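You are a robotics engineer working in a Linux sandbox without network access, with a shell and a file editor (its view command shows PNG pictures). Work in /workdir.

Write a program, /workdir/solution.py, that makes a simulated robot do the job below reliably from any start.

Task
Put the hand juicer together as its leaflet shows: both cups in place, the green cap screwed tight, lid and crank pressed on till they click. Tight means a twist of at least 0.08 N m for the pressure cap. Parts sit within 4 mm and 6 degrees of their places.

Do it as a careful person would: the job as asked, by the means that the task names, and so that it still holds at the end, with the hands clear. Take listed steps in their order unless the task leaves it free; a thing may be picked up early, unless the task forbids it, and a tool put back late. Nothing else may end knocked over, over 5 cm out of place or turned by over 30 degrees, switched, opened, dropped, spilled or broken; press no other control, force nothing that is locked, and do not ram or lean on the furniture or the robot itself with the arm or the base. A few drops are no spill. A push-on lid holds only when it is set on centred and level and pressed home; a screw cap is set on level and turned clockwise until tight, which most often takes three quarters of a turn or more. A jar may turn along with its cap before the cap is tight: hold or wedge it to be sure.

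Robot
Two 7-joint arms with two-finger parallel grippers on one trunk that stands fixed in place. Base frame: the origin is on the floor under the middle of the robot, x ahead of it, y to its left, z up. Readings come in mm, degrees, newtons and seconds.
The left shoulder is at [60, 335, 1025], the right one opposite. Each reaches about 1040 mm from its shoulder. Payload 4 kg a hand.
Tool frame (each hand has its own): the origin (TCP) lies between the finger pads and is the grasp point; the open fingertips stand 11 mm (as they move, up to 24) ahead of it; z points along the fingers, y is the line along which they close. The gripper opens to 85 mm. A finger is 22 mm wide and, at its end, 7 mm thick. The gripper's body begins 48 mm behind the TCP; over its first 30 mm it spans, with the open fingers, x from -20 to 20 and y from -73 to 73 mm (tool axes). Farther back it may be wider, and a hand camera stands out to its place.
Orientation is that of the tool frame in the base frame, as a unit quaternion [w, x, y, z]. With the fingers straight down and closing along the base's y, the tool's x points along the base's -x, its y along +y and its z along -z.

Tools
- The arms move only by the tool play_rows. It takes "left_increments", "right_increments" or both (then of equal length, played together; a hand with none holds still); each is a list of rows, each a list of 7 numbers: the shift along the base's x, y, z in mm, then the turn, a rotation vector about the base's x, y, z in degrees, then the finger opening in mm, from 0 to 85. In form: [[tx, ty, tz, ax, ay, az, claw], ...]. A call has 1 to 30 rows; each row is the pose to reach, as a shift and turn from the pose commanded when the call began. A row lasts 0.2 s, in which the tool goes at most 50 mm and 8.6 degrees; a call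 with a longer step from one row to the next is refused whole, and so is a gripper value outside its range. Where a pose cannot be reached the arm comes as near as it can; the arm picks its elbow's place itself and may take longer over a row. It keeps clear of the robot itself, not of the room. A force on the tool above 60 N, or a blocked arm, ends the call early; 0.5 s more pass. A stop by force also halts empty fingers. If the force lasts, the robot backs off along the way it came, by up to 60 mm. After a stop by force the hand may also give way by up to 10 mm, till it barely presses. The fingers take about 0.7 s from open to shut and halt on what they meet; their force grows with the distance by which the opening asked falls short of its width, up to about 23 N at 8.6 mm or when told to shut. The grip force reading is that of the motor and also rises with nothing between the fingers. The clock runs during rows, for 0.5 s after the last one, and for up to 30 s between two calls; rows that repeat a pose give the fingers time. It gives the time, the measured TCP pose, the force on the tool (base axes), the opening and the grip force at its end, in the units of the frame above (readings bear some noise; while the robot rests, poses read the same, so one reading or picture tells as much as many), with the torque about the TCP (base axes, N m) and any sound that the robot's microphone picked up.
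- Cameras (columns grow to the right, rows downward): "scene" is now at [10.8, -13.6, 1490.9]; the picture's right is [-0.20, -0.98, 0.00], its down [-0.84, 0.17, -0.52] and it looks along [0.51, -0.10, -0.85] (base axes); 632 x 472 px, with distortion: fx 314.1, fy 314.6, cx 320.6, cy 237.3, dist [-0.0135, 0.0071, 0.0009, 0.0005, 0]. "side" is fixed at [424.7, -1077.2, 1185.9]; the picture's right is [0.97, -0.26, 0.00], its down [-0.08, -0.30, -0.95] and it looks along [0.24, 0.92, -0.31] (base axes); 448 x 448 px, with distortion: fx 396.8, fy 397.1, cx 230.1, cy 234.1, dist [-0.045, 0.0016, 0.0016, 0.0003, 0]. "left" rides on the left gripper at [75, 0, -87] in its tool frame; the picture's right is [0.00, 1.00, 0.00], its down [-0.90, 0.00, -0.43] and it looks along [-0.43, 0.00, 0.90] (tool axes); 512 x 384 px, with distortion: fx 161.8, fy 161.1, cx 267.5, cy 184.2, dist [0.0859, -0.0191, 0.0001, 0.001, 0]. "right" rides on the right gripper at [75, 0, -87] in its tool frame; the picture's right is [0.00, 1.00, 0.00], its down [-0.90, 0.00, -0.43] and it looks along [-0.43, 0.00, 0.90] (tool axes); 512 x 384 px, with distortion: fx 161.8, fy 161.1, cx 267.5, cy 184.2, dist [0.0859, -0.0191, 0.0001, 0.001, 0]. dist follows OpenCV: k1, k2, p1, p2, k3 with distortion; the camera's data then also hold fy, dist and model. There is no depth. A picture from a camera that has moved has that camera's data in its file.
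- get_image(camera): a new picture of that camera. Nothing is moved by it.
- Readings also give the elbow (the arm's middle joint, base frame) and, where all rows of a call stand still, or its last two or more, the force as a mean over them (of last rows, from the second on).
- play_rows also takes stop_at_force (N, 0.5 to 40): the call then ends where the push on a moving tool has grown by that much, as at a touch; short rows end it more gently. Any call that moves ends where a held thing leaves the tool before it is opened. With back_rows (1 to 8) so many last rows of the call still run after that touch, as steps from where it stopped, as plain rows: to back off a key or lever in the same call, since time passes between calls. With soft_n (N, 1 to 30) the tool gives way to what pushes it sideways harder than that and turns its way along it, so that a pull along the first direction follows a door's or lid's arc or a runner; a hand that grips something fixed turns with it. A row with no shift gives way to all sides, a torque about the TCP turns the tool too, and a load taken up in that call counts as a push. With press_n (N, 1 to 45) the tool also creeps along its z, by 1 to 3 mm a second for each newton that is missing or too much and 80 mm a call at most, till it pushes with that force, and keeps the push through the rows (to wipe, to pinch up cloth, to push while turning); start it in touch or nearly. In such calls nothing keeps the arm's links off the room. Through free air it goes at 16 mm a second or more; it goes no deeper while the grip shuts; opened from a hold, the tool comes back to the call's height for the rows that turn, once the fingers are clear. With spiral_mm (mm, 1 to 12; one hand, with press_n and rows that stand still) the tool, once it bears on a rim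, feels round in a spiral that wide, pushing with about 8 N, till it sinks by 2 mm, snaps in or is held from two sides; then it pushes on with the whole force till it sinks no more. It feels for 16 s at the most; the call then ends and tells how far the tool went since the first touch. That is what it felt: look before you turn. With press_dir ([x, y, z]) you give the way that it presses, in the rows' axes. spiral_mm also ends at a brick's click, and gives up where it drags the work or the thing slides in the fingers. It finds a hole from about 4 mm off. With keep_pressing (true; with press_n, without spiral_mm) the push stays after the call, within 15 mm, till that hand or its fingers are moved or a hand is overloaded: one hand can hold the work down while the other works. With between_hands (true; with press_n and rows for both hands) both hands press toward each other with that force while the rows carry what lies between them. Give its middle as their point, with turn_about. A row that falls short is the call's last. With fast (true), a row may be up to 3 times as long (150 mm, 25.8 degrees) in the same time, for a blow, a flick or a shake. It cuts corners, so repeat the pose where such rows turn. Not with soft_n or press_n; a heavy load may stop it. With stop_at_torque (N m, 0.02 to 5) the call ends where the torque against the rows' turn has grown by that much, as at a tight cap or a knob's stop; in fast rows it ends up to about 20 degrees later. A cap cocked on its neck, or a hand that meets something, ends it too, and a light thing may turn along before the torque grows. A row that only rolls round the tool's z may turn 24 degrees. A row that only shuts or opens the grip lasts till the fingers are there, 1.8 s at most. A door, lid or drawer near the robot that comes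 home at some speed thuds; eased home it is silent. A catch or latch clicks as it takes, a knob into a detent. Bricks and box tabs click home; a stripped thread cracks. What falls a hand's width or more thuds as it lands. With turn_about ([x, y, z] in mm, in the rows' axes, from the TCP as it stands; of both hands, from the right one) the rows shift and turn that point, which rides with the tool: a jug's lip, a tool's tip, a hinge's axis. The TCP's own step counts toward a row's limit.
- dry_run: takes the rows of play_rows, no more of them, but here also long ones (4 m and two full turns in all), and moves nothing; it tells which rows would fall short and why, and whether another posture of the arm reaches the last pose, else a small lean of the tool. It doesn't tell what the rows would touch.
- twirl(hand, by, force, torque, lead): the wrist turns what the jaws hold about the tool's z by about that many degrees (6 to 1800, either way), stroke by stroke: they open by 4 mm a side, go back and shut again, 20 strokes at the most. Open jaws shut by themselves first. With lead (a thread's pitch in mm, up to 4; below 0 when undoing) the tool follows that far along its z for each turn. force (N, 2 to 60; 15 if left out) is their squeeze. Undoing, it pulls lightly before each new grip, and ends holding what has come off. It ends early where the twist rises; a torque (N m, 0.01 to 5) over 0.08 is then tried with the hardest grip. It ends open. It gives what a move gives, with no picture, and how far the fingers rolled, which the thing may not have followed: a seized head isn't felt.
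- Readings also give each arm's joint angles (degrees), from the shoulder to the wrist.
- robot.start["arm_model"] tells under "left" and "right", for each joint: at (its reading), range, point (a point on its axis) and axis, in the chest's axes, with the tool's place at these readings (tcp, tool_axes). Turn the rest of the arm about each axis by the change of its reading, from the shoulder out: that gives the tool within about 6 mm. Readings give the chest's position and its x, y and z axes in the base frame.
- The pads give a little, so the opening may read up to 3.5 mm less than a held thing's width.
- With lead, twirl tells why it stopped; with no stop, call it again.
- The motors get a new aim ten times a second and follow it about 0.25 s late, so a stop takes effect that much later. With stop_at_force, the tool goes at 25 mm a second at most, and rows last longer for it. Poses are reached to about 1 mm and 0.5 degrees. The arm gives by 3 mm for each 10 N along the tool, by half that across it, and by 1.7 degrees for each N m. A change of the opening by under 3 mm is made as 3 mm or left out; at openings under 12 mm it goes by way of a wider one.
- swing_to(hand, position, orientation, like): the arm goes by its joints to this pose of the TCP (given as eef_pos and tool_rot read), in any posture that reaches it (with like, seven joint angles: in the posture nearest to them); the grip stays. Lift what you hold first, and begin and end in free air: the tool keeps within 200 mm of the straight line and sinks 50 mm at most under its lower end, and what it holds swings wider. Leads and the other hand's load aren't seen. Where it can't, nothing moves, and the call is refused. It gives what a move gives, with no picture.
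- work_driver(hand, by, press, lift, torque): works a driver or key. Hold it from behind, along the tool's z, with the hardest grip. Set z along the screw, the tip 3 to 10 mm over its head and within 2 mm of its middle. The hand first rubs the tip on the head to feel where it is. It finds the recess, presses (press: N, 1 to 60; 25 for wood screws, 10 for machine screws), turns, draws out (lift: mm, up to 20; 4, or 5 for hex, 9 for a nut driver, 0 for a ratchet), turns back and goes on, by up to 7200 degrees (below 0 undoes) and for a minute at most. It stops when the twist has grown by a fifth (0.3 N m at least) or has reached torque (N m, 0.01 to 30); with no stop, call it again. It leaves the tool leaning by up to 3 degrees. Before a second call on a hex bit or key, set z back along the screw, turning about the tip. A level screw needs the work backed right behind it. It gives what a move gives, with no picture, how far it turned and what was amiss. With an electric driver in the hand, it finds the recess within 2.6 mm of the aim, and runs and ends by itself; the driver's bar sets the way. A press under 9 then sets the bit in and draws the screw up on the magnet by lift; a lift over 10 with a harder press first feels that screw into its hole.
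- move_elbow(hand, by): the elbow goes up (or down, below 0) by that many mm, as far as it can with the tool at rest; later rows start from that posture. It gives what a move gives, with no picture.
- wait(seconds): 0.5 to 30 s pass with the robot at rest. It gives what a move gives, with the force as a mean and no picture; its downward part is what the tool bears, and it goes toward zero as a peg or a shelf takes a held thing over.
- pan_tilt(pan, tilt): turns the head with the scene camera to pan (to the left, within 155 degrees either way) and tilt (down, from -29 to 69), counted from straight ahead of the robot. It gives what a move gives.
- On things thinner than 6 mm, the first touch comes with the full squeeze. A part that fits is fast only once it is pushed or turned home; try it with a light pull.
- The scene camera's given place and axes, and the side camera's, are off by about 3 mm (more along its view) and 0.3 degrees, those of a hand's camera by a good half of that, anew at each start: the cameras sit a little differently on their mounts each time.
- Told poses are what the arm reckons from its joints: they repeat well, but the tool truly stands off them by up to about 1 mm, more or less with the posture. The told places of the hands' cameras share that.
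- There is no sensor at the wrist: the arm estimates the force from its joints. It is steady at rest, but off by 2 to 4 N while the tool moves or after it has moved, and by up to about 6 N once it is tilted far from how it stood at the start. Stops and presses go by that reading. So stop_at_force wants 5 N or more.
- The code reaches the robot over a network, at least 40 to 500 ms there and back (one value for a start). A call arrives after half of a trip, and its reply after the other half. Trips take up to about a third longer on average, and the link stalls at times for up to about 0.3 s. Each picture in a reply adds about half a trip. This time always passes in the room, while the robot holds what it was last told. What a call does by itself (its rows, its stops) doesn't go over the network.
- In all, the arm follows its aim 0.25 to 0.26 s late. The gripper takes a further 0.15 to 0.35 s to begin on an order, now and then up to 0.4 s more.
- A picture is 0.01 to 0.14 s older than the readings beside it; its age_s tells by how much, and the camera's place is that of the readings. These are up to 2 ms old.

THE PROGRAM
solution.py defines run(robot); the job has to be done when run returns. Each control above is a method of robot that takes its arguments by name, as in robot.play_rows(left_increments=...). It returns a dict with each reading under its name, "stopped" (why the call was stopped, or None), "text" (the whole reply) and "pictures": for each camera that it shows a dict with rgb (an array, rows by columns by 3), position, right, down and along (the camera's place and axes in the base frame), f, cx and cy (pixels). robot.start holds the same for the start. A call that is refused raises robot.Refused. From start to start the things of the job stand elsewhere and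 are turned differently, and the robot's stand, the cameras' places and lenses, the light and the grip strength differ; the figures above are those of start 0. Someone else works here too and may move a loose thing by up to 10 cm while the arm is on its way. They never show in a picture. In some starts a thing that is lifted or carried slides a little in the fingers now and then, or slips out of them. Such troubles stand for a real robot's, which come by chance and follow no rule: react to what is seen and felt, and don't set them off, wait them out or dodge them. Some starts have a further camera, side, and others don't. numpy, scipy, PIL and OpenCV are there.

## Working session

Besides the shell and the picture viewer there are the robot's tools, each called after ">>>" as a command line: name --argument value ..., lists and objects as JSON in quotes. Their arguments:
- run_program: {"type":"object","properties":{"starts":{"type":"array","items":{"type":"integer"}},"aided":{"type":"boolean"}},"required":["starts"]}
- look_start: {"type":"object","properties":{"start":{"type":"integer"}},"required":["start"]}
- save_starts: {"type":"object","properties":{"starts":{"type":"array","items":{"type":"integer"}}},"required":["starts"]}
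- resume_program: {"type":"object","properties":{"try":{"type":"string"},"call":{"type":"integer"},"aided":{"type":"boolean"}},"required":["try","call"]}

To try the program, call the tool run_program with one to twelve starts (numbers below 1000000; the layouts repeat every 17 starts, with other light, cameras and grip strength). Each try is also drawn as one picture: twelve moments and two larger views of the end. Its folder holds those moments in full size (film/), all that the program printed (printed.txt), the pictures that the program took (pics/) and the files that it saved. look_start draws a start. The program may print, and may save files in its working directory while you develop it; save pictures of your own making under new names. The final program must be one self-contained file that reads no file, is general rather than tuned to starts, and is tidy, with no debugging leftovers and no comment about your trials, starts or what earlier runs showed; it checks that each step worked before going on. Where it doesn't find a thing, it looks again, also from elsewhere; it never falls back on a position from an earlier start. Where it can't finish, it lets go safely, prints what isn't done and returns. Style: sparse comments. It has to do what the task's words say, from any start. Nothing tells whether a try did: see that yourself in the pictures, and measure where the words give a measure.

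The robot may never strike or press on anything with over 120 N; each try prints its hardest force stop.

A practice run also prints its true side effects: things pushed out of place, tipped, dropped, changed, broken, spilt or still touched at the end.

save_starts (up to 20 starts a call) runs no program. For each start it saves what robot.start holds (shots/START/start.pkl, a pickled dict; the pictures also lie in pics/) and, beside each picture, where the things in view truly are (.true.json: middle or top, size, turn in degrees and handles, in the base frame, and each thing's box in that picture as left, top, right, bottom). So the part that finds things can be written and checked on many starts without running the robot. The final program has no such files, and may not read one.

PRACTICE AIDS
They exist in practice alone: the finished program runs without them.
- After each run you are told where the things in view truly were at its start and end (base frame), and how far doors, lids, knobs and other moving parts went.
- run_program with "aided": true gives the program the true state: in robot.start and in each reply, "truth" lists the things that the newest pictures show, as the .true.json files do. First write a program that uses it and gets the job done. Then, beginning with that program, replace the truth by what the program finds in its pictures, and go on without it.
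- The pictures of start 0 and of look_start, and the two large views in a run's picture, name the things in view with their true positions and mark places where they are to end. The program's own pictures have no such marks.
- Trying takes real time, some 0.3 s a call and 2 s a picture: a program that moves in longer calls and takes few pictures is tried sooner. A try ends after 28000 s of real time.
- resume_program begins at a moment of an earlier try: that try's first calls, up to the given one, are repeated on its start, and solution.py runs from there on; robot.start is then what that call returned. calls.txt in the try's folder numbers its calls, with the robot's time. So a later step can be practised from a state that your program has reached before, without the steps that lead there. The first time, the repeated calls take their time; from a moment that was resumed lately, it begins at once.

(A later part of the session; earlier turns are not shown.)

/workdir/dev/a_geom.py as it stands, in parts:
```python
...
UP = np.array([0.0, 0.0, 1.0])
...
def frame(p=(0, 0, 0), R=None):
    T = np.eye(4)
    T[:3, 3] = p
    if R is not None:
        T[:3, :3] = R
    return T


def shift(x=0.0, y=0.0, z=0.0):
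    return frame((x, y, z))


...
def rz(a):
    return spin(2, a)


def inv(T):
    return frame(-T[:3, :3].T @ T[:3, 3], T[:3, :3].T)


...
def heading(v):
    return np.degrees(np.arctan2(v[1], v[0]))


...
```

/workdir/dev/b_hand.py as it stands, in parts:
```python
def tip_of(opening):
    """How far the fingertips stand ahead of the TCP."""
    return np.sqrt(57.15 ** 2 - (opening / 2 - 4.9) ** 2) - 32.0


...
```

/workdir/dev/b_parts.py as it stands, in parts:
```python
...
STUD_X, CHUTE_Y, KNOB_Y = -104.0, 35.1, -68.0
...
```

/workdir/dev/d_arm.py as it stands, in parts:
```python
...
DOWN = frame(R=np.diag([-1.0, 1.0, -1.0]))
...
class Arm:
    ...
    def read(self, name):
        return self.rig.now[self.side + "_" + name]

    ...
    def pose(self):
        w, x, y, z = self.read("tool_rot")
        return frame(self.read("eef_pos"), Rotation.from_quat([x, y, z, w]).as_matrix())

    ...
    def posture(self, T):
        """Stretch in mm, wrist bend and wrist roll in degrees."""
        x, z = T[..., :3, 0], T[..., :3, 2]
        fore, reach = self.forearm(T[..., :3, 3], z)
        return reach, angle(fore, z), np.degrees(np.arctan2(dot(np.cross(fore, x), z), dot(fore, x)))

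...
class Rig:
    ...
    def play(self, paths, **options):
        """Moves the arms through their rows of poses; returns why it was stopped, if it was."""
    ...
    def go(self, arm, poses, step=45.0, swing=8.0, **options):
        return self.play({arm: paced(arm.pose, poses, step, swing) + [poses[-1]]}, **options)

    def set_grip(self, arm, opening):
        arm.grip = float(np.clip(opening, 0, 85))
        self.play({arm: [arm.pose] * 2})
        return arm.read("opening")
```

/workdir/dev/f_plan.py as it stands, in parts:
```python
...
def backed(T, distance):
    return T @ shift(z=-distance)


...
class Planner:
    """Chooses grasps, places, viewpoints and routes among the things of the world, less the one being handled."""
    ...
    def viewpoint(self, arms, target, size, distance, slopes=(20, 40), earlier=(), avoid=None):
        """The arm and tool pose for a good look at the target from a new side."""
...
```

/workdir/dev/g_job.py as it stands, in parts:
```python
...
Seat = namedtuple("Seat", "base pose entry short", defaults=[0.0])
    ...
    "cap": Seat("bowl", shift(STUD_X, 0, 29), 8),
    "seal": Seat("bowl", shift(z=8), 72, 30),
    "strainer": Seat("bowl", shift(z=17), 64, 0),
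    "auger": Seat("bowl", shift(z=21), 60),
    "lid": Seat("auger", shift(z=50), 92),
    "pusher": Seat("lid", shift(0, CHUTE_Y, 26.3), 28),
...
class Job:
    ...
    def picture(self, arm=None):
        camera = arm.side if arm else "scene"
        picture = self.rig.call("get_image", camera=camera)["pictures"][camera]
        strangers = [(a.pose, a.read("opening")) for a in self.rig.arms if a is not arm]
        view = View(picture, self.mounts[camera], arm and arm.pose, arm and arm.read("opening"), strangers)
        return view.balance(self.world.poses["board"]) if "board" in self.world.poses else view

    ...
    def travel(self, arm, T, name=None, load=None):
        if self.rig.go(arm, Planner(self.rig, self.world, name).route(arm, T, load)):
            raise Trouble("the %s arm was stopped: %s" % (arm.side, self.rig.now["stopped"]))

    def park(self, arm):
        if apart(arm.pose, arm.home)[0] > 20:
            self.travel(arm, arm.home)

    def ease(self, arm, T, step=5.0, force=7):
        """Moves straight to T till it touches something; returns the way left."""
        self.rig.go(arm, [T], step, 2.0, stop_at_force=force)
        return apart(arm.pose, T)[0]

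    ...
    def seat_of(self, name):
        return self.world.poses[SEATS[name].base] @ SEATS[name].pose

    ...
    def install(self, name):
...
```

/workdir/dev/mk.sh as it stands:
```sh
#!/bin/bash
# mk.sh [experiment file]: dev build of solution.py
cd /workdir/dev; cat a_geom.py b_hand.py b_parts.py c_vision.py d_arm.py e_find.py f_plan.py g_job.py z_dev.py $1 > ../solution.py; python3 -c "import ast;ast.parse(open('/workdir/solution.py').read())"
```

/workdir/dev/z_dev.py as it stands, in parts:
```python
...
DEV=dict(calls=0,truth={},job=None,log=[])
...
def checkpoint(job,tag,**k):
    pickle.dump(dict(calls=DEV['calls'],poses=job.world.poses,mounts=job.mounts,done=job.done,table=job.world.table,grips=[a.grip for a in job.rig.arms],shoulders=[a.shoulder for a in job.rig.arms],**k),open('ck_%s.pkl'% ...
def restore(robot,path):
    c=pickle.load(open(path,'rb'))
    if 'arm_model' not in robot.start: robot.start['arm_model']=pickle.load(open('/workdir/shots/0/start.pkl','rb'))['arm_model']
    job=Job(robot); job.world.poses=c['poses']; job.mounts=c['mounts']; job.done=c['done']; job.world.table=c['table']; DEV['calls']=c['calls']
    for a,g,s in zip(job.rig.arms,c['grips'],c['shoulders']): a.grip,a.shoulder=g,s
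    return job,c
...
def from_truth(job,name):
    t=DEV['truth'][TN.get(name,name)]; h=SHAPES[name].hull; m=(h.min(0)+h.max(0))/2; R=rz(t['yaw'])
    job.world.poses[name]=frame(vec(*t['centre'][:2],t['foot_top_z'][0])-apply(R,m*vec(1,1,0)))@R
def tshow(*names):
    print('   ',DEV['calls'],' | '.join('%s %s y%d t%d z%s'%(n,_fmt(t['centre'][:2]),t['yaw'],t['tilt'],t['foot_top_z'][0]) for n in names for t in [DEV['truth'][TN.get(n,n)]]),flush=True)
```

View /workdir/pics/s.png

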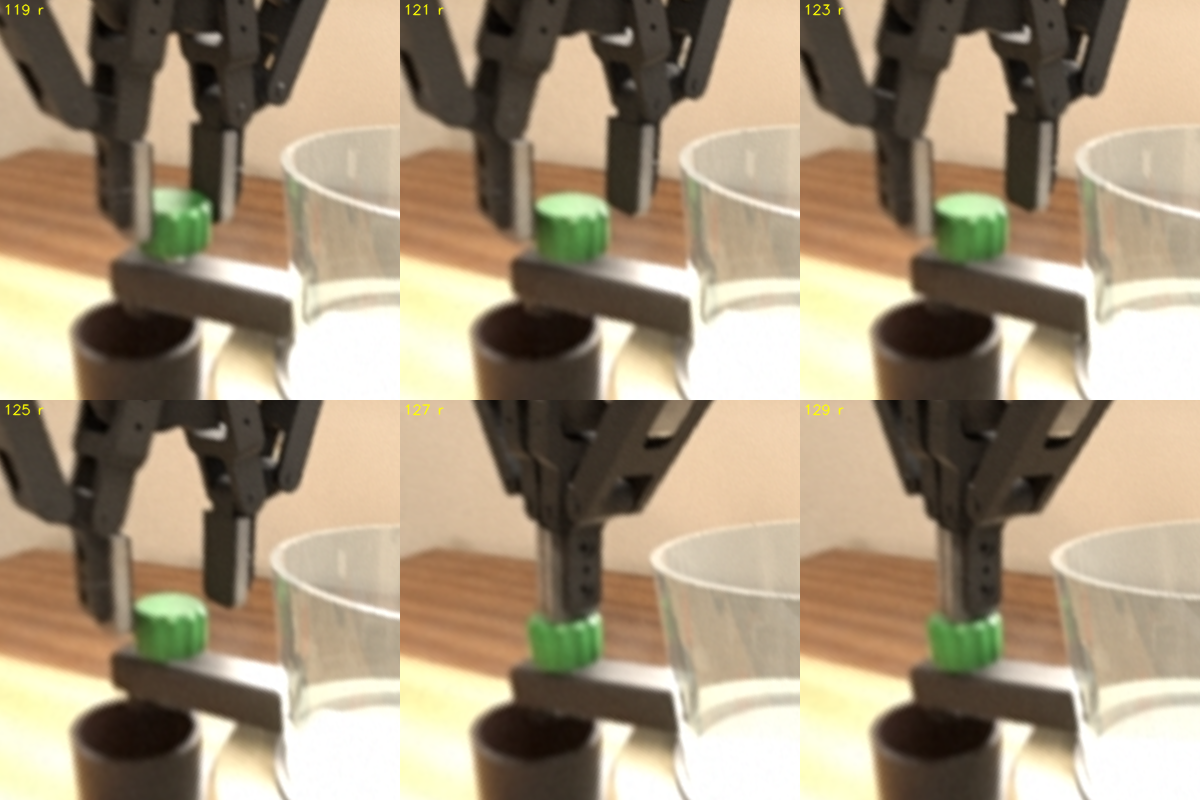

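```bash
cd /workdir/dev; cat > x3.py <<'E'
def experiment(robot):
    job,c=restore(robot,'/workdir/runs/014_start60/ck_cap_in.pkl'); rig=job.rig; arm=rig.arms[c['side']=='right']
    T0=arm.pose; B=job.world.poses['bowl']; print(heading((inv(B)@T0)[:3,1]), arm.posture(T0), arm.read('joint angles'))
    T0=shift(z=-1)@T0
    turned=0; a0=0
    for k in range(18):
        stop=rig.play({arm:[shift(z=-2*(turned+a-a0)/360)@T0@rz(a) for a in list(np.arange(a0+10,45.1,10))+[45,45]]},stop_at_torque=0.15)
        got=heading((inv(T0)@arm.pose)[:3,0]); turned+=got-a0
        print('%.0f %.0f'%(turned,rig.now['time']),arm.read('moment'),arm.read('ft_force'),arm.read('opening'),arm.read('gripper_force'),end='')
        job.picture(arm.other); tshow('cap','bowl')
        if stop: break
        rig.set_grip(arm,38); a0=-45
        rig.go(arm,[shift(z=-2*turned/360)@T0@rz(a0)],swing=20)
        rig.set_grip(arm,0)
    checkpoint(job,'tight',side=arm.side)
    rig.set_grip(arm,40); rig.go(arm,[backed(arm.pose,50)]); job.picture(arm.other); tshow('cap','bowl')
    checkpoint(job,'seal')
E
./mk.sh x3.py
```

```text
(no output)
```

>>> resume_program --try "014_start60" --call 118 --aided true

```text
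start 60: the program ran to its end; ended at 219 s after 10 calls; force stops 0; side effects: none; picture: runs/016_start60/film.png
truly, at the start (base frame, mm): juicer stand middle [588.0, -52.0, 804.0], turned -90.0 degrees; juice cup middle [485.0, -260.0, 784.0], turned 165.0 degrees; juicer bowl middle [589.0, 324.0, 792.0], turned -89.0 degrees; seal ring middle [447.0, 94.0, 756.0], turned -26.0 degrees; auger middle [505.0, -385.0, 823.0], turned 139.0 degrees; strainer middle [664.0, -272.0, 788.0], turned -90.0 degrees; pulp cup middle [428.0, 230.0, 784.0], turned 58.0 degrees; pusher middle [747.0, -182.0, 761.0], turned 111.0 degrees; juicer lid middle [662.0, -416.0, 779.0], turned 143.0 degrees; crank middle [448.0, -46.0, 773.0], turned 0.0 degrees; pressure cap middle [478.0, 315.0, 761.0], turned 62.0 degrees; juicer board middle [568.0, -52.0, 748.0], turned -90.0 degrees
truly, at the end (base frame, mm): juicer stand middle [588.0, -52.0, 804.0], turned -90.0 degrees; juice cup middle [587.0, -171.0, 790.0], turned -90.0 degrees; juicer bowl middle [598.0, -53.0, 872.0], turned -90.0 degrees; seal ring middle [447.0, 94.0, 756.0], turned -26.0 degrees; auger middle [505.0, -385.0, 823.0], turned 139.0 degrees; strainer middle [664.0, -272.0, 788.0], turned -90.0 degrees; pulp cup middle [586.0, 68.0, 790.0], turned 134.0 degrees; pusher middle [747.0, -182.0, 761.0], turned 111.0 degrees; juicer lid middle [662.0, -416.0, 779.0], turned 143.0 degrees; crank middle [448.0, -46.0, 773.0], turned 0.0 degrees; pressure cap middle [588.0, 51.0, 870.0], turned -6.0 degrees; juicer board middle [568.0, -52.0, 748.0], turned -90.0 degrees
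-120.6749951386841 (np.float64(625.7951347725085), np.float64(71.91417009480334), np.float64(77.6303986843149)) [13.2, 50.8, -35.1, 64.1, 29.6, 73.4, 73.6]
45 209 [-0.11, -0.2, -0.1] [-0.6, 0.7, -1.0] 29.7 23.5    120 cap [587.0 51.0] y33 t0 z862.0 | bowl [597.0 -53.0] y-90 t0 z831.0
   [124] stopped: stopped in row 5 (left hand): the torque grew by the amount asked; the commanded pose is n
83 216 [0.19, -0.13, -0.03] [-0.5, -1.0, -0.9] 29.1 24.1    125 cap [588.0 51.0] y-6 t1 z861.0 | bowl [598.0 -53.0] y-90 t1 z831.0
    128 cap [588.0 51.0] y-6 t0 z861.0 | bowl [598.0 -53.0] y-90 t0 z832.0
```

```bash
cd /workdir/dev; cat > x3.py <<'E'
def experiment(robot):
    job,c=restore(robot,'/workdir/runs/014_start60/ck_cap_in.pkl'); rig=job.rig; arm=rig.arms[c['side']=='right']
    T0=shift(z=-2)@arm.pose
    turned=0; a0=0
    for k in range(18):
        stop=rig.play({arm:[shift(z=-2*(turned+a-a0)/360)@T0@rz(a) for a in list(np.arange(a0+15,45.1,15))+[45,45]]})
        got=heading((inv(T0)@arm.pose)[:3,0]); turned+=got-a0
        print('%.0f %.0f'%(turned,rig.now['time']),arm.read('moment'),arm.read('opening'),end='')
        job.picture(arm.other); tshow('cap','bowl')
        if stop: break
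        rig.set_grip(arm,38); a0=-45; print(arm.read('moment')[2],end=' ')
        rig.go(arm,[shift(z=-2*turned/360)@T0@rz(a0)],swing=20)
        rig.set_grip(arm,0)
E
./mk.sh x3.py
```

```text
(no output)
```

>>> resume_program --try "014_start60" --call 118 --aided true

```text
start 60: the program ran to its end; ended at 207 s after 1 calls; force stops 0; side effects: ju nut is still touched; picture: runs/017_start60/film.png
truly, at the start (base frame, mm): juicer stand middle [588.0, -52.0, 804.0], turned -90.0 degrees; juice cup middle [485.0, -260.0, 784.0], turned 165.0 degrees; juicer bowl middle [589.0, 324.0, 792.0], turned -89.0 degrees; seal ring middle [447.0, 94.0, 756.0], turned -26.0 degrees; auger middle [505.0, -385.0, 823.0], turned 139.0 degrees; strainer middle [664.0, -272.0, 788.0], turned -90.0 degrees; pulp cup middle [428.0, 230.0, 784.0], turned 58.0 degrees; pusher middle [747.0, -182.0, 761.0], turned 111.0 degrees; juicer lid middle [662.0, -416.0, 779.0], turned 143.0 degrees; crank middle [448.0, -46.0, 773.0], turned 0.0 degrees; pressure cap middle [478.0, 315.0, 761.0], turned 62.0 degrees; juicer board middle [568.0, -52.0, 748.0], turned -90.0 degrees
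truly, at the end (base frame, mm): juicer stand middle [588.0, -52.0, 804.0], turned -90.0 degrees; juice cup middle [587.0, -171.0, 790.0], turned -90.0 degrees; juicer bowl middle [598.0, -53.0, 872.0], turned -90.0 degrees; seal ring middle [447.0, 94.0, 756.0], turned -26.0 degrees; auger middle [505.0, -385.0, 823.0], turned 139.0 degrees; strainer middle [664.0, -272.0, 788.0], turned -90.0 degrees; pulp cup middle [586.0, 68.0, 790.0], turned 134.0 degrees; pusher middle [747.0, -182.0, 761.0], turned 111.0 degrees; juicer lid middle [662.0, -416.0, 779.0], turned 143.0 degrees; crank middle [448.0, -46.0, 773.0], turned 0.0 degrees; pressure cap middle [587.0, 51.0, 872.0], turned 77.0 degrees; juicer board middle [568.0, -52.0, 748.0], turned -90.0 degrees
) or _run)(robot)
         ~~~~~~~~~~~~~~~~~~~~~~~~~~~~~~~~~~~~~^^^^^^^
  File "solution.py", line 1434, in experiment
    stop=rig.play({arm:[shift(z=-2*(turned+a-a0)/360)@T0@rz(a) for a in list(np.arange(a0+15,45.1,15))+[45,45]]})
  File "solution.py", line 757, in play
    if self.call("play_rows", **rows, **options)["stopped"]:
       ~~~~~~~~~^^^^^^^^^^^^^^^^^^^^^^^^^^^^^^^^
  File "solution.py", line 1381, in _dev_call
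    r=_call(self,name,**o); DEV['calls']+=1
  File "solution.py", line 743, in call
    self.now = {**self.now, **getattr(self.robot, name)(**options)}
                              ~~~~~~~~~~~~~~~~~~~~~~~~~^^^^^^^^^^^
           ~~~~~~~~~~~~^^
Refused: row 1 steps farther than a row can; nothing moved
```

```bash
cd /workdir/dev; python3 - <<'E'
s=open('d_arm.py').read()
s=s.replace('''    def set_grip(''','''    def roll(self, arm, degrees, step=20.0, **options):
        turns = np.linspace(0, degrees, int(abs(degrees) / step) + 2)[1:]
        return self.play({arm: [arm.pose @ rz(a) for a in turns]}, **options)

    def set_grip(''')
open('d_arm.py','w').write(s)
E
cat > x3.py <<'E'
def experiment(robot):
    job,c=restore(robot,'/workdir/runs/014_start60/ck_cap_in.pkl'); rig=job.rig; arm=rig.arms[c['side']=='right']
    T0=shift(z=-2)@arm.pose; rig.go(arm,[T0])
    turned=0; a0=0
    for k in range(18):
        stop=rig.roll(arm,45-a0,15); turned+=45-a0
        print('%.0f %.0f'%(turned,rig.now['time']),arm.read('moment'),arm.read('opening'),end='')
        job.picture(arm.other); tshow('cap','bowl')
        if stop: break
        rig.set_grip(arm,38); a0=-45; print(arm.read('moment')[2],end=' ')
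        rig.roll(arm,-90); rig.go(arm,[shift(z=-2*turned/360)@T0@rz(a0)])
        rig.set_grip(arm,0)
E
./mk.sh x3.py
```

```text
(no output)
```

>>> resume_program --try "014_start60" --call 118 --aided true

```text
start 60: the program ran to its end; ended at 349 s after 109 calls; force stops 0; side effects: ju nut is still touched; picture: runs/018_start60/film.png
truly, at the start (base frame, mm): juicer stand middle [588.0, -52.0, 804.0], turned -90.0 degrees; juice cup middle [485.0, -260.0, 784.0], turned 165.0 degrees; juicer bowl middle [589.0, 324.0, 792.0], turned -89.0 degrees; seal ring middle [447.0, 94.0, 756.0], turned -26.0 degrees; auger middle [505.0, -385.0, 823.0], turned 139.0 degrees; strainer middle [664.0, -272.0, 788.0], turned -90.0 degrees; pulp cup middle [428.0, 230.0, 784.0], turned 58.0 degrees; pusher middle [747.0, -182.0, 761.0], turned 111.0 degrees; juicer lid middle [662.0, -416.0, 779.0], turned 143.0 degrees; crank middle [448.0, -46.0, 773.0], turned 0.0 degrees; pressure cap middle [478.0, 315.0, 761.0], turned 62.0 degrees; juicer board middle [568.0, -52.0, 748.0], turned -90.0 degrees
truly, at the end (base frame, mm): juicer stand middle [588.0, -52.0, 804.0], turned -90.0 degrees; juice cup middle [587.0, -172.0, 790.0], turned -90.0 degrees; juicer bowl middle [597.0, -51.0, 872.0], turned -90.0 degrees; seal ring middle [447.0, 94.0, 756.0], turned -26.0 degrees; auger middle [505.0, -386.0, 823.0], turned 139.0 degrees; strainer middle [664.0, -272.0, 788.0], turned -90.0 degrees; pulp cup middle [586.0, 68.0, 790.0], turned 134.0 degrees; pusher middle [747.0, -182.0, 761.0], turned 111.0 degrees; juicer lid middle [662.0, -416.0, 779.0], turned 143.0 degrees; crank middle [448.0, -46.0, 773.0], turned 0.0 degrees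; pressure cap middle [587.0, 53.0, 865.0], turned 77.0 degrees; juicer board middle [568.0, -52.0, 748.0], turned -90.0 degrees
45 210 [0.07, -0.03, -0.08] 29.7    121 cap [587.0 51.0] y33 t1 z862.0 | bowl [598.0 -53.0] y-90 t0 z831.0
-0.08 135 217 [0.01, -0.24, -0.04] 29.1    127 cap [588.0 51.0] y-58 t1 z862.0 | bowl [598.0 -53.0] y-90 t1 z831.0
-0.01 225 225 [-0.1, -0.09, -0.01] 29.7    133 cap [588.0 51.0] y-148 t1 z861.0 | bowl [598.0 -53.0] y-90 t1 z831.0
-0.03 315 232 [0.06, -0.17, 0.05] 29.1    139 cap [587.0 51.0] y121 t0 z860.0 | bowl [598.0 -53.0] y-90 t0 z831.0
-0.11 405 240 [0.03, -0.21, -0.05] 29.7    145 cap [588.0 51.0] y32 t1 z860.0 | bowl [598.0 -53.0] y-90 t1 z831.0
0.08 495 248 [-0.02, -0.23, 0.11] 29.1    151 cap [587.0 51.0] y-58 t1 z860.0 | bowl [598.0 -53.0] y-90 t1 z831.0
0.11 585 256 [0.11, -0.38, 0.05] 29.7    157 cap [588.0 51.0] y-148 t0 z859.0 | bowl [598.0 -53.0] y-90 t0 z831.0
0.07 675 263 [-0.05, -0.23, -0.07] 29.1    163 cap [587.0 51.0] y121 t0 z859.0 | bowl [598.0 -53.0] y-90 t0 z831.0
-0.03 765 271 [-0.12, -0.37, 0.06] 29.7    169 cap [588.0 51.0] y31 t1 z859.0 | bowl [598.0 -53.0] y-90 t1 z831.0
0.02 855 279 [-0.14, -0.02, -0.08] 29.1    175 cap [587.0 50.0] y-59 t0 z858.0 | bowl [598.0 -53.0] y-89 t0 z832.0
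0.02 945 287 [-0.46, -0.52, -0.1] 29.7    181 cap [588.0 51.0] y-148 t1 z858.0 | bowl [598.0 -53.0] y-90 t1 z831.0
0.0 1035 294 [0.0, -0.42, -0.18] 29.1    187 cap [587.0 50.0] y122 t1 z858.0 | bowl [598.0 -54.0] y-89 t1 z830.0
-0.21 1125 302 [0.13, -0.41, 0.5] 29.7    193 cap [593.0 55.0] y73 t0 z857.0 | bowl [598.0 -50.0] y-93 t0 z832.0
0.13 1215 310 [-0.08, -0.19, 0.39] 29.7    199 cap [593.0 54.0] y73 t0 z857.0 | bowl [598.0 -50.0] y-93 t0 z831.0
-0.09 1305 319 [0.04, 0.0, 0.5] 29.7    205 cap [593.0 54.0] y73 t0 z857.0 | bowl [598.0 -50.0] y-93 t0 z831.0
0.07 1395 326 [-0.41, 0.34, 0.64] 29.7    211 cap [593.0 55.0] y73 t2 z859.0 | bowl [596.0 -50.0] y-93 t2 z830.0
0.07 1485 335 [-0.48, 0.01, 0.7] 29.7    217 cap [592.0 55.0] y73 t2 z859.0 | bowl [596.0 -50.0] y-93 t2 z829.0
-0.02 1575 343 [0.04, -0.08, 0.67] 29.7    223 cap [592.0 55.0] y73 t2 z859.0 | bowl [596.0 -50.0] y-93 t2 z829.0
0.03
```

```bash
cd /workdir/dev; tail -2 ../runs/018_start60/calls.txt; cat > x3.py <<'E'
def experiment(robot):
    job,c=restore(robot,'/workdir/runs/014_start60/ck_cap_in.pkl'); rig=job.rig; arm=rig.arms[c['side']=='right']; DEV['calls']=227
    rig.set_grip(arm,40); rig.go(arm,[backed(arm.pose,50)]); arm.grip=85
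    job.world.poses['cap']=job.world.poses['bowl']@shift(STUD_X,0,25)
    job.park(arm.other)
    for name in ('seal','strainer','auger'):
        checkpoint(job,name); job.install(name); tshow(name,'bowl')
    checkpoint(job,'lid')
E
./mk.sh x3.py
```

```text
226 347.5 s play_rows
227 348.9 s play_rows
```

>>> resume_program --try "018_start60" --call 227 --aided true

```text
start 60: the program ran to its end; ended at 482 s after 80 calls; force stops 0; side effects: none; picture: runs/019_start60/film.png
truly, at the start (base frame, mm): juicer stand middle [588.0, -52.0, 804.0], turned -90.0 degrees; juice cup middle [485.0, -260.0, 784.0], turned 165.0 degrees; juicer bowl middle [589.0, 324.0, 792.0], turned -89.0 degrees; seal ring middle [447.0, 94.0, 756.0], turned -26.0 degrees; auger middle [505.0, -385.0, 823.0], turned 139.0 degrees; strainer middle [664.0, -272.0, 788.0], turned -90.0 degrees; pulp cup middle [428.0, 230.0, 784.0], turned 58.0 degrees; pusher middle [747.0, -182.0, 761.0], turned 111.0 degrees; juicer lid middle [662.0, -416.0, 779.0], turned 143.0 degrees; crank middle [448.0, -46.0, 773.0], turned 0.0 degrees; pressure cap middle [478.0, 315.0, 761.0], turned 62.0 degrees; juicer board middle [568.0, -52.0, 748.0], turned -90.0 degrees
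truly, at the end (base frame, mm): juicer stand middle [588.0, -52.0, 804.0], turned -90.0 degrees; juice cup middle [587.0, -172.0, 790.0], turned -90.0 degrees; juicer bowl middle [597.0, -51.0, 872.0], turned -91.0 degrees; seal ring middle [587.0, -51.0, 841.0], turned -89.0 degrees; auger middle [586.0, -50.0, 921.0], turned -91.0 degrees; strainer middle [586.0, -52.0, 882.0], turned 135.0 degrees; pulp cup middle [586.0, 68.0, 790.0], turned 134.0 degrees; pusher middle [747.0, -182.0, 761.0], turned 111.0 degrees; juicer lid middle [662.0, -416.0, 779.0], turned 143.0 degrees; crank middle [448.0, -46.0, 773.0], turned 0.0 degrees; pressure cap middle [588.0, 53.0, 865.0], turned 75.0 degrees; juicer board middle [568.0, -52.0, 748.0], turned -90.0 degrees
 seal: score=0.45 err[-0.9 1.0 0.3] tilt 0:0
242 380s gripped seal: width=37.50 expected=39 err[-0.9 1.0 -0.7] tilt 0:0
244 381s in hand seal: support=[0.62 191.9] moved=[-1.1 0.46 1.2 -0.09 -1.8 -0.00] err[-0.3 0.3 -1.0] tilt 2:0
   [247] left hand out of reach, approached as far as the arm can: row 12 (row 12: the arm would meet the other arm; short by 30.0 mm and 2.0 degrees)
248 388s in hand seal: support=[0.55 193.5] moved=[-0.49 0.07 2.0 -0.08 0.69 -0.00] err[0.4 -0.0 -2.9] tilt 1:2
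248 388s base bowl:  err[-0.0 0.3 -0.2] tilt 0:0 yaw -0.4
252 396s lowered seal: left=0.42 height=29.93 force=[0.90 1.1 0.90] err[0.4 -3.0 44.1] tilt 1:1
257 402s seated seal:  err[0.4 -0.4 3.3] tilt 0:0
    257 seal [587.0 -50.0] y-89 t0 z837.0 | bowl [597.0 -50.0] y-91 t0 z832.0
261 407s located strainer: score=0.56 err[-0.3 1.3 -0.7] tilt 0:0
261 407s plan strainer: arm=right kind=[0 0 0] cost=0.21 final=True opening=26.50 goal=[587.4 -50.5 848.8] err[-0.3 1.3 -0.7] tilt 0:0
264 414s pregrasp strainer: score=0.57 err[-0.2 1.6 -1.1] tilt 0:0
267 419s gripped strainer: width=5.30 expected=4.50 err[0.8 0.6 -1.1] tilt 0:0
269 420s in hand strainer: support=[0.69 514.9] moved=[0.80 -0.46 -0.43 0.19 -0.24 0.15] err[-0.5 0.5 -1.2] tilt 0:0
273 429s in hand strainer: support=[0.58 1172.9] moved=[-1.1 0.86 -0.45 -0.49 0.34 -0.20] err[-1.0 -0.3 -0.3] tilt 1:1
273 429s base bowl:  err[-1.1 -0.2 -0.1] tilt 0:0 yaw 0.5
277 438s lowered strainer: left=0.88 height=-1.10 force=[0.60 1.0 0.50] err[-1.0 -0.3 71.7] tilt 1:0
282 444s seated strainer:  err[-0.6 1.3 2.9] tilt 0:0
    282 strainer [587.0 -51.0] y135 t0 z846.0 | bowl [597.0 -50.0] y-91 t0 z832.0
286 448s located auger: score=0.44 err[-1.8 0.3 -0.0] tilt 0:0
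286 448s plan auger: arm=right kind=[0 0 0] cost=0.06 final=True opening=35.80 goal=[586.4 -49.9 852.9] err[-1.8 0.3 -0.0] tilt 0:0
289 452s pregrasp auger: score=0.31 err[-1.5 0.4 -0.1] tilt 0:0
292 457s gripped auger: width=14.00 expected=13.80 err[-0.5 0.4 -0.1] tilt 0:0
294 459s in hand auger: support=[0.46 156.2] moved=[-0.25 0.31 1.6 -0.44 0.04 0.00] err[-0.4 0.1 -2.1] tilt 0:0
298 467s in hand auger: support=[0.45 367.7] moved=[1.3 -1.0 -1.9 -0.02 0.93 0.00] err[-0.4 2.3 -0.1] tilt 1:0
298 467s base bowl:  err[-1.4 -0.4 0.2] tilt 0:0 yaw -0.1
302 476s lowered auger: left=0.77 height=-1.77 force=[1.4 -0.40 -1.2] err[-0.4 3.3 70.9] tilt 1:0
307 482s seated auger:  err[0.0 0.1 3.2] tilt 0:0
    307 auger [586.0 -50.0] y-91 t0 z850.0 | bowl [597.0 -51.0] y-91 t0 z832.0
```

```bash
cd /workdir/dev; python3 - <<'E'
s=open('g_job.py').read()
s=s.replace('Seat("bowl", shift(z=8), 72, 30)','Seat("bowl", shift(z=5), 75, 33)').replace('Seat("bowl", shift(z=17), 64, 0)','Seat("bowl", shift(z=14), 66, 0)').replace('Seat("bowl", shift(z=21), 60)','Seat("bowl", shift(z=18), 62)').replace('Seat("auger", shift(z=50), 92)','Seat("bowl", shift(z=66), 94)')
open('g_job.py','w').write(s)
E
cat > x3.py <<'E'
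def experiment(robot):
    job,c=restore(robot,'/workdir/runs/019_start60/ck_lid.pkl'); rig=job.rig
    for n in ('seal','strainer','auger'): job.world.poses[n]=job.seat_of(n)
    job.install('lid'); tshow('lid','bowl','auger')
    checkpoint(job,'lidon')
E
./mk.sh x3.py
```

```text
(no output)
```

>>> resume_program --try "019_start60" --call 307 --aided true

```text
start 60: the program ran to its end; ended at 526 s after 25 calls; force stops 0; side effects: none; picture: runs/020_start60/film.png
truly, at the start (base frame, mm): juicer stand middle [588.0, -52.0, 804.0], turned -90.0 degrees; juice cup middle [485.0, -260.0, 784.0], turned 165.0 degrees; juicer bowl middle [589.0, 324.0, 792.0], turned -89.0 degrees; seal ring middle [447.0, 94.0, 756.0], turned -26.0 degrees; auger middle [505.0, -385.0, 823.0], turned 139.0 degrees; strainer middle [664.0, -272.0, 788.0], turned -90.0 degrees; pulp cup middle [428.0, 230.0, 784.0], turned 58.0 degrees; pusher middle [747.0, -182.0, 761.0], turned 111.0 degrees; juicer lid middle [662.0, -416.0, 779.0], turned 143.0 degrees; crank middle [448.0, -46.0, 773.0], turned 0.0 degrees; pressure cap middle [478.0, 315.0, 761.0], turned 62.0 degrees; juicer board middle [568.0, -52.0, 748.0], turned -90.0 degrees
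truly, at the end (base frame, mm): juicer stand middle [588.0, -52.0, 804.0], turned -90.0 degrees; juice cup middle [587.0, -172.0, 790.0], turned -90.0 degrees; juicer bowl middle [597.0, -51.0, 872.0], turned -91.0 degrees; seal ring middle [587.0, -51.0, 841.0], turned -89.0 degrees; auger middle [586.0, -51.0, 921.0], turned -91.0 degrees; strainer middle [586.0, -52.0, 882.0], turned 136.0 degrees; pulp cup middle [586.0, 68.0, 790.0], turned 134.0 degrees; pusher middle [747.0, -182.0, 761.0], turned 111.0 degrees; juicer lid middle [586.0, -51.0, 928.0], turned -90.0 degrees; crank middle [448.0, -46.0, 773.0], turned 0.0 degrees; pressure cap middle [588.0, 53.0, 865.0], turned 76.0 degrees; juicer board middle [568.0, -52.0, 748.0], turned -90.0 degrees
311 489s located lid: score=0.60 err[-0.2 0.6 -0.6] tilt 0:0 yaw 0.9
311 489s plan lid: arm=right kind=[0 0 0] cost=1.33 final=True opening=54.50 goal=[586.0 -50.0 898.2] err[-0.2 0.6 -0.6] tilt 0:0 yaw 0.9
314 494s pregrasp lid: score=0.54 err[-0.4 0.6 -0.9] tilt 0:0 yaw 0.5
317 498s gripped lid: width=32.80 expected=32.50 err[-0.4 0.6 -0.9] tilt 0:0 yaw 0.5
319 500s in hand lid: support=[0.70 496.8] moved=[0.20 0.68 1.3 -0.15 -0.06 -0.44] err[-0.9 0.9 -1.6] tilt 0:0 yaw 0.9
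323 508s in hand lid: support=[0.60 932.8] moved=[0.20 -1.4 -1.5 -0.07 0.12 0.93] err[-0.1 1.6 -0.5] tilt 1:1 yaw 0.1
323 508s base bowl:  err[-1.3 -0.2 0.2] tilt 0:0 yaw 0.2
327 520s lowered lid: left=3.91 height=2.89 force=[1.4 1.5 4.9] err[0.9 2.6 100.5] tilt 1:0 yaw -1.9
332 526s seated lid:  err[0.1 0.4 -2.8] tilt 0:0 yaw -0.8
    332 lid [586.0 -51.0] y-90 t0 z901.0 | bowl [597.0 -51.0] y-91 t0 z832.0 | auger [586.0 -51.0] y-91 t0 z850.0
```

```bash
cd /workdir/dev; cat > x3.py <<'E'
def experiment(robot):
    job,c=restore(robot,'/workdir/runs/020_start60/ck_lid_in.pkl'); rig=job.rig; arm=rig.arms[c['side']=='right']
    T=arm.pose
    for n in (8,14,20,26,32):
        rig.play({arm:[arm.pose]*6},press_n=n); r=rig.now
        print(n,r['time'],(arm.pose[:3,3]-T[:3,3]).round(1),arm.read('ft_force'),r['text'].split('head pan')[1][-300:], [k for k in r if not k.startswith(('left','right','chest'))])
        job.picture(arm.other); tshow('lid','bowl')
E
./mk.sh x3.py; python3 -c "
import pickle;print(pickle.load(open('/workdir/runs/020_start60/ck_lid_in.pkl','rb'))['calls'])"
```

```text
328
```

>>> resume_program --try "020_start60" --call 328 --aided true

```text
start 60: the program ran to its end; ended at 529 s after 10 calls; force stops 0; side effects: ju lid is still touched; picture: runs/021_start60/film.png
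truly, at the start (base frame, mm): juicer stand middle [588.0, -52.0, 804.0], turned -90.0 degrees; juice cup middle [485.0, -260.0, 784.0], turned 165.0 degrees; juicer bowl middle [589.0, 324.0, 792.0], turned -89.0 degrees; seal ring middle [447.0, 94.0, 756.0], turned -26.0 degrees; auger middle [505.0, -385.0, 823.0], turned 139.0 degrees; strainer middle [664.0, -272.0, 788.0], turned -90.0 degrees; pulp cup middle [428.0, 230.0, 784.0], turned 58.0 degrees; pusher middle [747.0, -182.0, 761.0], turned 111.0 degrees; juicer lid middle [662.0, -416.0, 779.0], turned 143.0 degrees; crank middle [448.0, -46.0, 773.0], turned 0.0 degrees; pressure cap middle [478.0, 315.0, 761.0], turned 62.0 degrees; juicer board middle [568.0, -52.0, 748.0], turned -90.0 degrees
truly, at the end (base frame, mm): juicer stand middle [588.0, -52.0, 804.0], turned -90.0 degrees; juice cup middle [587.0, -172.0, 790.0], turned -90.0 degrees; juicer bowl middle [597.0, -51.0, 872.0], turned -90.0 degrees; auger middle [587.0, -51.0, 921.0], turned -91.0 degrees; strainer middle [587.0, -52.0, 882.0], turned 136.0 degrees; pulp cup middle [586.0, 68.0, 790.0], turned 134.0 degrees; pusher middle [747.0, -182.0, 761.0], turned 111.0 degrees; juicer lid middle [587.0, -51.0, 927.0], turned -90.0 degrees; crank middle [448.0, -46.0, 773.0], turned 0.0 degrees; pressure cap middle [588.0, 53.0, 865.0], turned 76.0 degrees; juicer board middle [568.0, -52.0, 748.0], turned -90.0 degrees; juicer leaflet middle [960.0, -327.0, 873.0], turned -87.0 degrees
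8 521.5 [ 0.  -0.1 -0.1] [1.9, 1.2, 6.9] , tilt: [-0.1, 50.0] ['stopped', 'text', 'time', 'head pan, tilt', 'taken', 'pictures', 'arm_model']
    330 lid [586.0 -51.0] y-90 t0 z901.0 | bowl [597.0 -51.0] y-91 t0 z832.0
14 523.4 [ 0.7  0.  -0.8] [0.6, 0.6, 13.2] , tilt: [-0.1, 50.0] ['stopped', 'text', 'time', 'head pan, tilt', 'taken', 'pictures', 'arm_model']
    332 lid [587.0 -51.0] y-90 t1 z900.0 | bowl [597.0 -51.0] y-91 t0 z832.0
20 525.2 [ 0.8  0.2 -0.9] [-1.2, -0.1, 19.7] , tilt: [-0.1, 50.0] ['stopped', 'text', 'time', 'head pan, tilt', 'taken', 'pictures', 'arm_model']
    334 lid [587.0 -51.0] y-90 t1 z900.0 | bowl [597.0 -51.0] y-91 t0 z832.0
26 527.1 [ 0.9  0.3 -1.1] [-1.1, -0.3, 25.3] , tilt: [-0.1, 50.0] ['stopped', 'text', 'time', 'head pan, tilt', 'taken', 'pictures', 'arm_model']
    336 lid [587.0 -51.0] y-90 t1 z900.0 | bowl [597.0 -51.0] y-91 t0 z832.0
32 529.0 [  2.    0.5 -10.5] [-2.0, -0.7, 27.4] , tilt: [-0.1, 50.0] ['stopped', 'text', 'time', 'head pan, tilt', 'taken', 'pictures', 'arm_model']
    338 lid [587.0 -51.0] y-90 t1 z900.0 | bowl [597.0 -51.0] y-90 t0 z832.0
```

```bash
cd /workdir/dev; cat > x3.py <<'E'
def experiment(robot):
    job,c=restore(robot,'/workdir/runs/020_start60/ck_lidon.pkl'); rig=job.rig; arm=rig.arms[1]
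    P=job.world.poses['lid']=job.world.poses['bowl']@shift(z=69)
    T=min([P@shift(z=26.3+tip_of(30))@rz(a)@DOWN for a in (90,-90)],key=arm.strain)
    rig.set_grip(arm,30); job.travel(arm,backed(T,75))
    w,V=Planner(rig,job.world).viewpoint([arm.other],P[:3,3],45,230,(70,80)); job.travel(w,V)
    print(job.ease(arm,backed(T,6),4)); job.ease(arm,backed(T,-3),1.5); print((arm.pose[:3,3]-T[:3,3]).round(1),arm.read('ft_force'))
    checkpoint(job,'touch')
    for n in (10,20,30,38,45):
        rig.play({arm:[arm.pose]*6},press_n=n); r=rig.now
        print(n,r['time'],(arm.pose[:3,3]-T[:3,3]).round(1),arm.read('ft_force'),r['text'].split('head pan')[1][-300:], [k for k in r if not k.startswith(('left','right','chest'))][7:])
        job.picture(arm.other); tshow('lid','bowl')
    rig.go(arm,[backed(T,75)]);job.picture(arm.other); tshow('lid','bowl')
    checkpoint(job,'pusher')
E
./mk.sh x3.py
```

```text
(no output)
```

>>> resume_program --try "020_start60" --call 332 --aided true

```text
start 60: the program ran to its end; ended at 551 s after 17 calls; force stops 0; side effects: none; picture: runs/022_start60/film.png
truly, at the start (base frame, mm): juicer stand middle [588.0, -52.0, 804.0], turned -90.0 degrees; juice cup middle [485.0, -260.0, 784.0], turned 165.0 degrees; juicer bowl middle [589.0, 324.0, 792.0], turned -89.0 degrees; seal ring middle [447.0, 94.0, 756.0], turned -26.0 degrees; auger middle [505.0, -385.0, 823.0], turned 139.0 degrees; strainer middle [664.0, -272.0, 788.0], turned -90.0 degrees; pulp cup middle [428.0, 230.0, 784.0], turned 58.0 degrees; pusher middle [747.0, -182.0, 761.0], turned 111.0 degrees; juicer lid middle [662.0, -416.0, 779.0], turned 143.0 degrees; crank middle [448.0, -46.0, 773.0], turned 0.0 degrees; pressure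 cap middle [478.0, 315.0, 761.0], turned 62.0 degrees; juicer board middle [568.0, -52.0, 748.0], turned -90.0 degrees
truly, at the end (base frame, mm): juicer stand middle [588.0, -52.0, 804.0], turned -90.0 degrees; juice cup middle [588.0, -172.0, 790.0], turned -90.0 degrees; juicer bowl middle [598.0, -50.0, 872.0], turned -91.0 degrees; seal ring middle [588.0, -50.0, 841.0], turned -89.0 degrees; auger middle [588.0, -49.0, 921.0], turned -92.0 degrees; strainer middle [588.0, -50.0, 882.0], turned 135.0 degrees; pulp cup middle [586.0, 68.0, 790.0], turned 134.0 degrees; pusher middle [747.0, -182.0, 761.0], turned 111.0 degrees; juicer lid middle [588.0, -50.0, 927.0], turned -91.0 degrees; crank middle [448.0, -46.0, 773.0], turned 0.0 degrees; pressure cap middle [590.0, 54.0, 865.0], turned 75.0 degrees; juicer board middle [568.0, -52.0, 748.0], turned -90.0 degrees
0.8760920454473781
[-0.   0.2 -1.1] [0.6, 0.5, 1.7]
10 540.3 [ 0.2  0.1 -1.3] [-0.5, 0.3, 10.2] , tilt: [-0.1, 50.0] []
    339 lid [587.0 -51.0] y-90 t0 z901.0 | bowl [597.0 -51.0] y-91 t0 z832.0
   [340] heard: snap
20 542.7 [ 0.9 -0.3 -3. ] [-3.3, -0.5, 19.7] , tilt: [-0.1, 50.0]
heard: snap ['heard']
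    341 lid [587.0 -51.0] y-90 t0 z900.0 | bowl [597.0 -51.0] y-91 t0 z832.0
   [342] stopped: stopped in row 6 (right hand): the held thing left the tool; the commanded pose is now the
30 545.8 [ 1.7 -1.1 -2.2] [0.0, 1.5, 1.9] , tilt: [-0.1, 50.0]
stopped in row 6 (right hand): the held thing left the tool; the commanded pose is now the measured one ['heard', 'stopped in row 6 (right hand)']
    343 lid [587.0 -51.0] y-90 t0 z900.0 | bowl [597.0 -51.0] y-91 t0 z832.0
38 547.7 [ 2.7 -1.8 -2.3] [-7.3, -3.9, 37.4] , tilt: [-0.1, 50.0] ['heard', 'stopped in row 6 (right hand)']
    345 lid [588.0 -50.0] y-90 t0 z900.0 | bowl [598.0 -50.0] y-91 t0 z832.0
45 549.6 [ 3.  -1.7 -2.3] [-8.8, -4.8, 45.2] , tilt: [-0.1, 50.0] ['heard', 'stopped in row 6 (right hand)']
    347 lid [588.0 -50.0] y-90 t0 z900.0 | bowl [598.0 -50.0] y-91 t0 z832.0
    349 lid [588.0 -50.0] y-91 t0 z900.0 | bowl [598.0 -50.0] y-91 t0 z832.0
```

```bash
cd /workdir/dev; python3 - <<'E'
s=open('g_job.py').read()
s=s.replace('Seat("bowl", shift(z=66), 94)','Seat("bowl", shift(z=68), 92)')
open('g_job.py','w').write(s)
s=open('d_arm.py').read()
s=s.replace('self.now = {**self.now, **getattr','self.now = {**self.now, "heard": None, **getattr')
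open('d_arm.py','w').write(s)
E
cat > x3.py <<'E'
def experiment(robot):
    job,c=restore(robot,'/workdir/runs/022_start60/ck_pusher.pkl'); rig=job.rig; arm=rig.arms[1]; arm.grip=85
    job.park(arm.other)
    for n in ('bowl','lid','auger'): from_truth(job,n)
    job.install('pusher'); tshow('pusher','lid')
    job.install('crank'); tshow('crank','auger')
    checkpoint(job,'crankon')
E
./mk.sh x3.py
```

```text
(no output)
```

>>> resume_program --try "022_start60" --call 349 --aided true

```text
start 60: the program ran to its end; ended at 631 s after 51 calls; force stops 0; side effects: none; picture: runs/023_start60/film.png
truly, at the start (base frame, mm): juicer stand middle [588.0, -52.0, 804.0], turned -90.0 degrees; juice cup middle [485.0, -260.0, 784.0], turned 165.0 degrees; juicer bowl middle [589.0, 324.0, 792.0], turned -89.0 degrees; seal ring middle [447.0, 94.0, 756.0], turned -26.0 degrees; auger middle [505.0, -385.0, 823.0], turned 139.0 degrees; strainer middle [664.0, -272.0, 788.0], turned -90.0 degrees; pulp cup middle [428.0, 230.0, 784.0], turned 58.0 degrees; pusher middle [747.0, -182.0, 761.0], turned 111.0 degrees; juicer lid middle [662.0, -416.0, 779.0], turned 143.0 degrees; crank middle [448.0, -46.0, 773.0], turned 0.0 degrees; pressure cap middle [478.0, 315.0, 761.0], turned 62.0 degrees; juicer board middle [568.0, -52.0, 748.0], turned -90.0 degrees
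truly, at the end (base frame, mm): juicer stand middle [588.0, -52.0, 804.0], turned -90.0 degrees; juice cup middle [588.0, -172.0, 790.0], turned -90.0 degrees; juicer bowl middle [598.0, -50.0, 872.0], turned -91.0 degrees; auger middle [588.0, -49.0, 921.0], turned -92.0 degrees; strainer middle [588.0, -50.0, 882.0], turned 135.0 degrees; pulp cup middle [586.0, 68.0, 790.0], turned 134.0 degrees; pusher middle [624.0, -50.0, 947.0], turned 169.0 degrees; juicer lid middle [588.0, -50.0, 927.0], turned -91.0 degrees; crank middle [554.0, -50.0, 994.0], turned -89.0 degrees; pressure cap middle [590.0, 54.0, 865.0], turned 75.0 degrees; juicer board middle [568.0, -52.0, 748.0], turned -90.0 degrees
354 561s located pusher: score=0.52 err[0.3 0.5 0.3] tilt 0:0
354 561s plan pusher: arm=right kind=[0 0 0] cost=1.76 final=True opening=55.60 goal=[623.1 -50.8 926.3] err[0.3 0.5 0.3] tilt 0:0
357 568s pregrasp pusher: score=0.35 err[0.1 0.4 0.2] tilt 0:0
360 573s gripped pusher: width=33.60 expected=33.60 err[0.1 1.4 0.2] tilt 0:0
362 574s in hand pusher: support=[0.51 178.0] moved=[0.36 1.1 1.3 0.02 1.0 0.00] err[-0.6 1.1 -0.8] tilt 1:0
366 581s in hand pusher: support=[0.49 256.6] moved=[-0.10 -0.72 -1.2 -0.14 0.17 0.00] err[-0.4 0.3 -0.6] tilt 0:1
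366 581s base lid:  err[-0.0 0.4 -0.1] tilt 0:0 yaw 0.1
370 588s lowered pusher: left=1.24 height=-0.09 force=[0.90 0.60 1.6] err[-1.4 -0.7 36.4] tilt 0:1
375 594s seated pusher:  err[-0.9 -0.3 0.7] tilt 0:0
    375 pusher [624.0 -50.0] y169 t0 z926.0 | lid [588.0 -50.0] y-91 t0 z900.0
379 599s located crank: score=0.63 err[-0.3 -0.1 -0.1] tilt 0:0 yaw 0.2
379 599s plan crank: arm=right kind=[0 0 0] cost=0.26 final=True opening=47 goal=[588.0 -49.1 976.0] err[-0.3 -0.1 -0.1] tilt 0:0 yaw 0.2
382 604s pregrasp crank: score=0.51 err[-0.7 0.2 -0.2] tilt 0:0 yaw 0.0
385 609s gripped crank: width=26.90 expected=25 err[-3.7 1.2 -0.2] tilt 0:0 yaw -4.0
387 610s in hand crank: support=[0.57 127.3] moved=[-1.1 0.19 -0.22 -0.08 2.4 -0.19] err[-2.5 0.1 -1.2] tilt 3:1 yaw -3.8
391 618s in hand crank: support=[0.34 281.2] moved=[-1.1 -0.26 0.08 0.57 -1.1 -0.09] err[-0.8 2.9 -0.4] tilt 1:2 yaw -3.8
391 618s base auger:  err[-0.4 0.1 0.0] tilt 0:0
395 624s lowered crank: left=0.53 height=-0.56 force=[2.0 0.40 0.10] err[-1.8 1.9 24.6] tilt 1:1 yaw -3.8
400 631s seated crank:  err[-0.1 2.2 3.0] tilt 0:6 yaw -3.0
    400 crank [554.0 -50.0] y-89 t6 z969.0 | auger [588.0 -49.0] y-92 t0 z850.0
```

```bash
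cd /workdir/dev; cat > x3.py <<'E'
def experiment(robot):
    job,c=restore(robot,'/workdir/runs/023_start60/ck_crankon.pkl'); rig=job.rig; arm=rig.arms[1]
    P=job.world.poses['auger']@shift(z=126+21)
    T=frame(P[:3,3]+UP*tip_of(0),arm.pose[:3,:3])
    rig.set_grip(arm,0); rig.go(arm,[backed(T,15)])
    w,V=Planner(rig,job.world).viewpoint([arm.other],P[:3,3],45,200,(70,80)); job.travel(w,V); job.picture(w)
    job.ease(arm,backed(T,-8),1.2,5); print((arm.pose[:3,3]-T[:3,3]).round(1),arm.read('ft_force'),rig.now['heard'])
    job.picture(arm.other); tshow('crank','auger')
    for n in (10,20,30,40):
        rig.play({arm:[arm.pose]*6},press_n=n); r=rig.now
        print(n,r['time'],(arm.pose[:3,3]-T[:3,3]).round(1),arm.read('ft_force'),r['heard'])
        job.picture(arm.other); tshow('crank','auger')
        if r['heard']: break
    rig.go(arm,[backed(T,45)]);job.picture(arm.other); tshow('crank','auger')
E
./mk.sh x3.py
```

```text
(no output)
```

>>> resume_program --try "023_start60" --call 400 --aided true

```text
start 60: the program ran to its end; ended at 645 s after 12 calls; force stops 0; side effects: none; picture: runs/024_start60/film.png
truly, at the start (base frame, mm): juicer stand middle [588.0, -52.0, 804.0], turned -90.0 degrees; juice cup middle [485.0, -260.0, 784.0], turned 165.0 degrees; juicer bowl middle [589.0, 324.0, 792.0], turned -89.0 degrees; seal ring middle [447.0, 94.0, 756.0], turned -26.0 degrees; auger middle [505.0, -385.0, 823.0], turned 139.0 degrees; strainer middle [664.0, -272.0, 788.0], turned -90.0 degrees; pulp cup middle [428.0, 230.0, 784.0], turned 58.0 degrees; pusher middle [747.0, -182.0, 761.0], turned 111.0 degrees; juicer lid middle [662.0, -416.0, 779.0], turned 143.0 degrees; crank middle [448.0, -46.0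, 773.0], turned 0.0 degrees; pressure cap middle [478.0, 315.0, 761.0], turned 62.0 degrees; juicer board middle [568.0, -52.0, 748.0], turned -90.0 degrees
truly, at the end (base frame, mm): juicer stand middle [588.0, -52.0, 804.0], turned -90.0 degrees; juice cup middle [588.0, -172.0, 790.0], turned -90.0 degrees; juicer bowl middle [598.0, -50.0, 872.0], turned -91.0 degrees; auger middle [588.0, -49.0, 921.0], turned -92.0 degrees; strainer middle [588.0, -50.0, 882.0], turned 135.0 degrees; pulp cup middle [586.0, 68.0, 790.0], turned 134.0 degrees; pusher middle [624.0, -50.0, 947.0], turned 169.0 degrees; juicer lid middle [588.0, -50.0, 927.0], turned -91.0 degrees; crank middle [555.0, -50.0, 995.0], turned -89.0 degrees; pressure cap middle [590.0, 54.0, 865.0], turned 75.0 degrees; juicer board middle [568.0, -52.0, 748.0], turned -90.0 degrees
   [405] stopped: stopped in row 17 (right hand): the force on the tool changed by as much as was asked; the
[ 0.8  0.  -0.2] [1.2, 0.8, 2.0] None
    406 crank [554.0 -50.0] y-89 t1 z975.0 | auger [588.0 -49.0] y-92 t0 z850.0
10 642.0 [ 0.8  0.1 -0.7] [1.2, 0.2, 10.9] None
    408 crank [554.0 -50.0] y-89 t1 z975.0 | auger [588.0 -49.0] y-92 t0 z850.0
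   [409] heard: snap
20 643.9 [ 1.4  0.  -1.8] [1.1, -0.5, 18.3] snap
    410 crank [555.0 -50.0] y-89 t0 z974.0 | auger [588.0 -49.0] y-92 t0 z850.0
    412 crank [555.0 -50.0] y-89 t0 z974.0 | auger [588.0 -49.0] y-92 t0 z850.0
```

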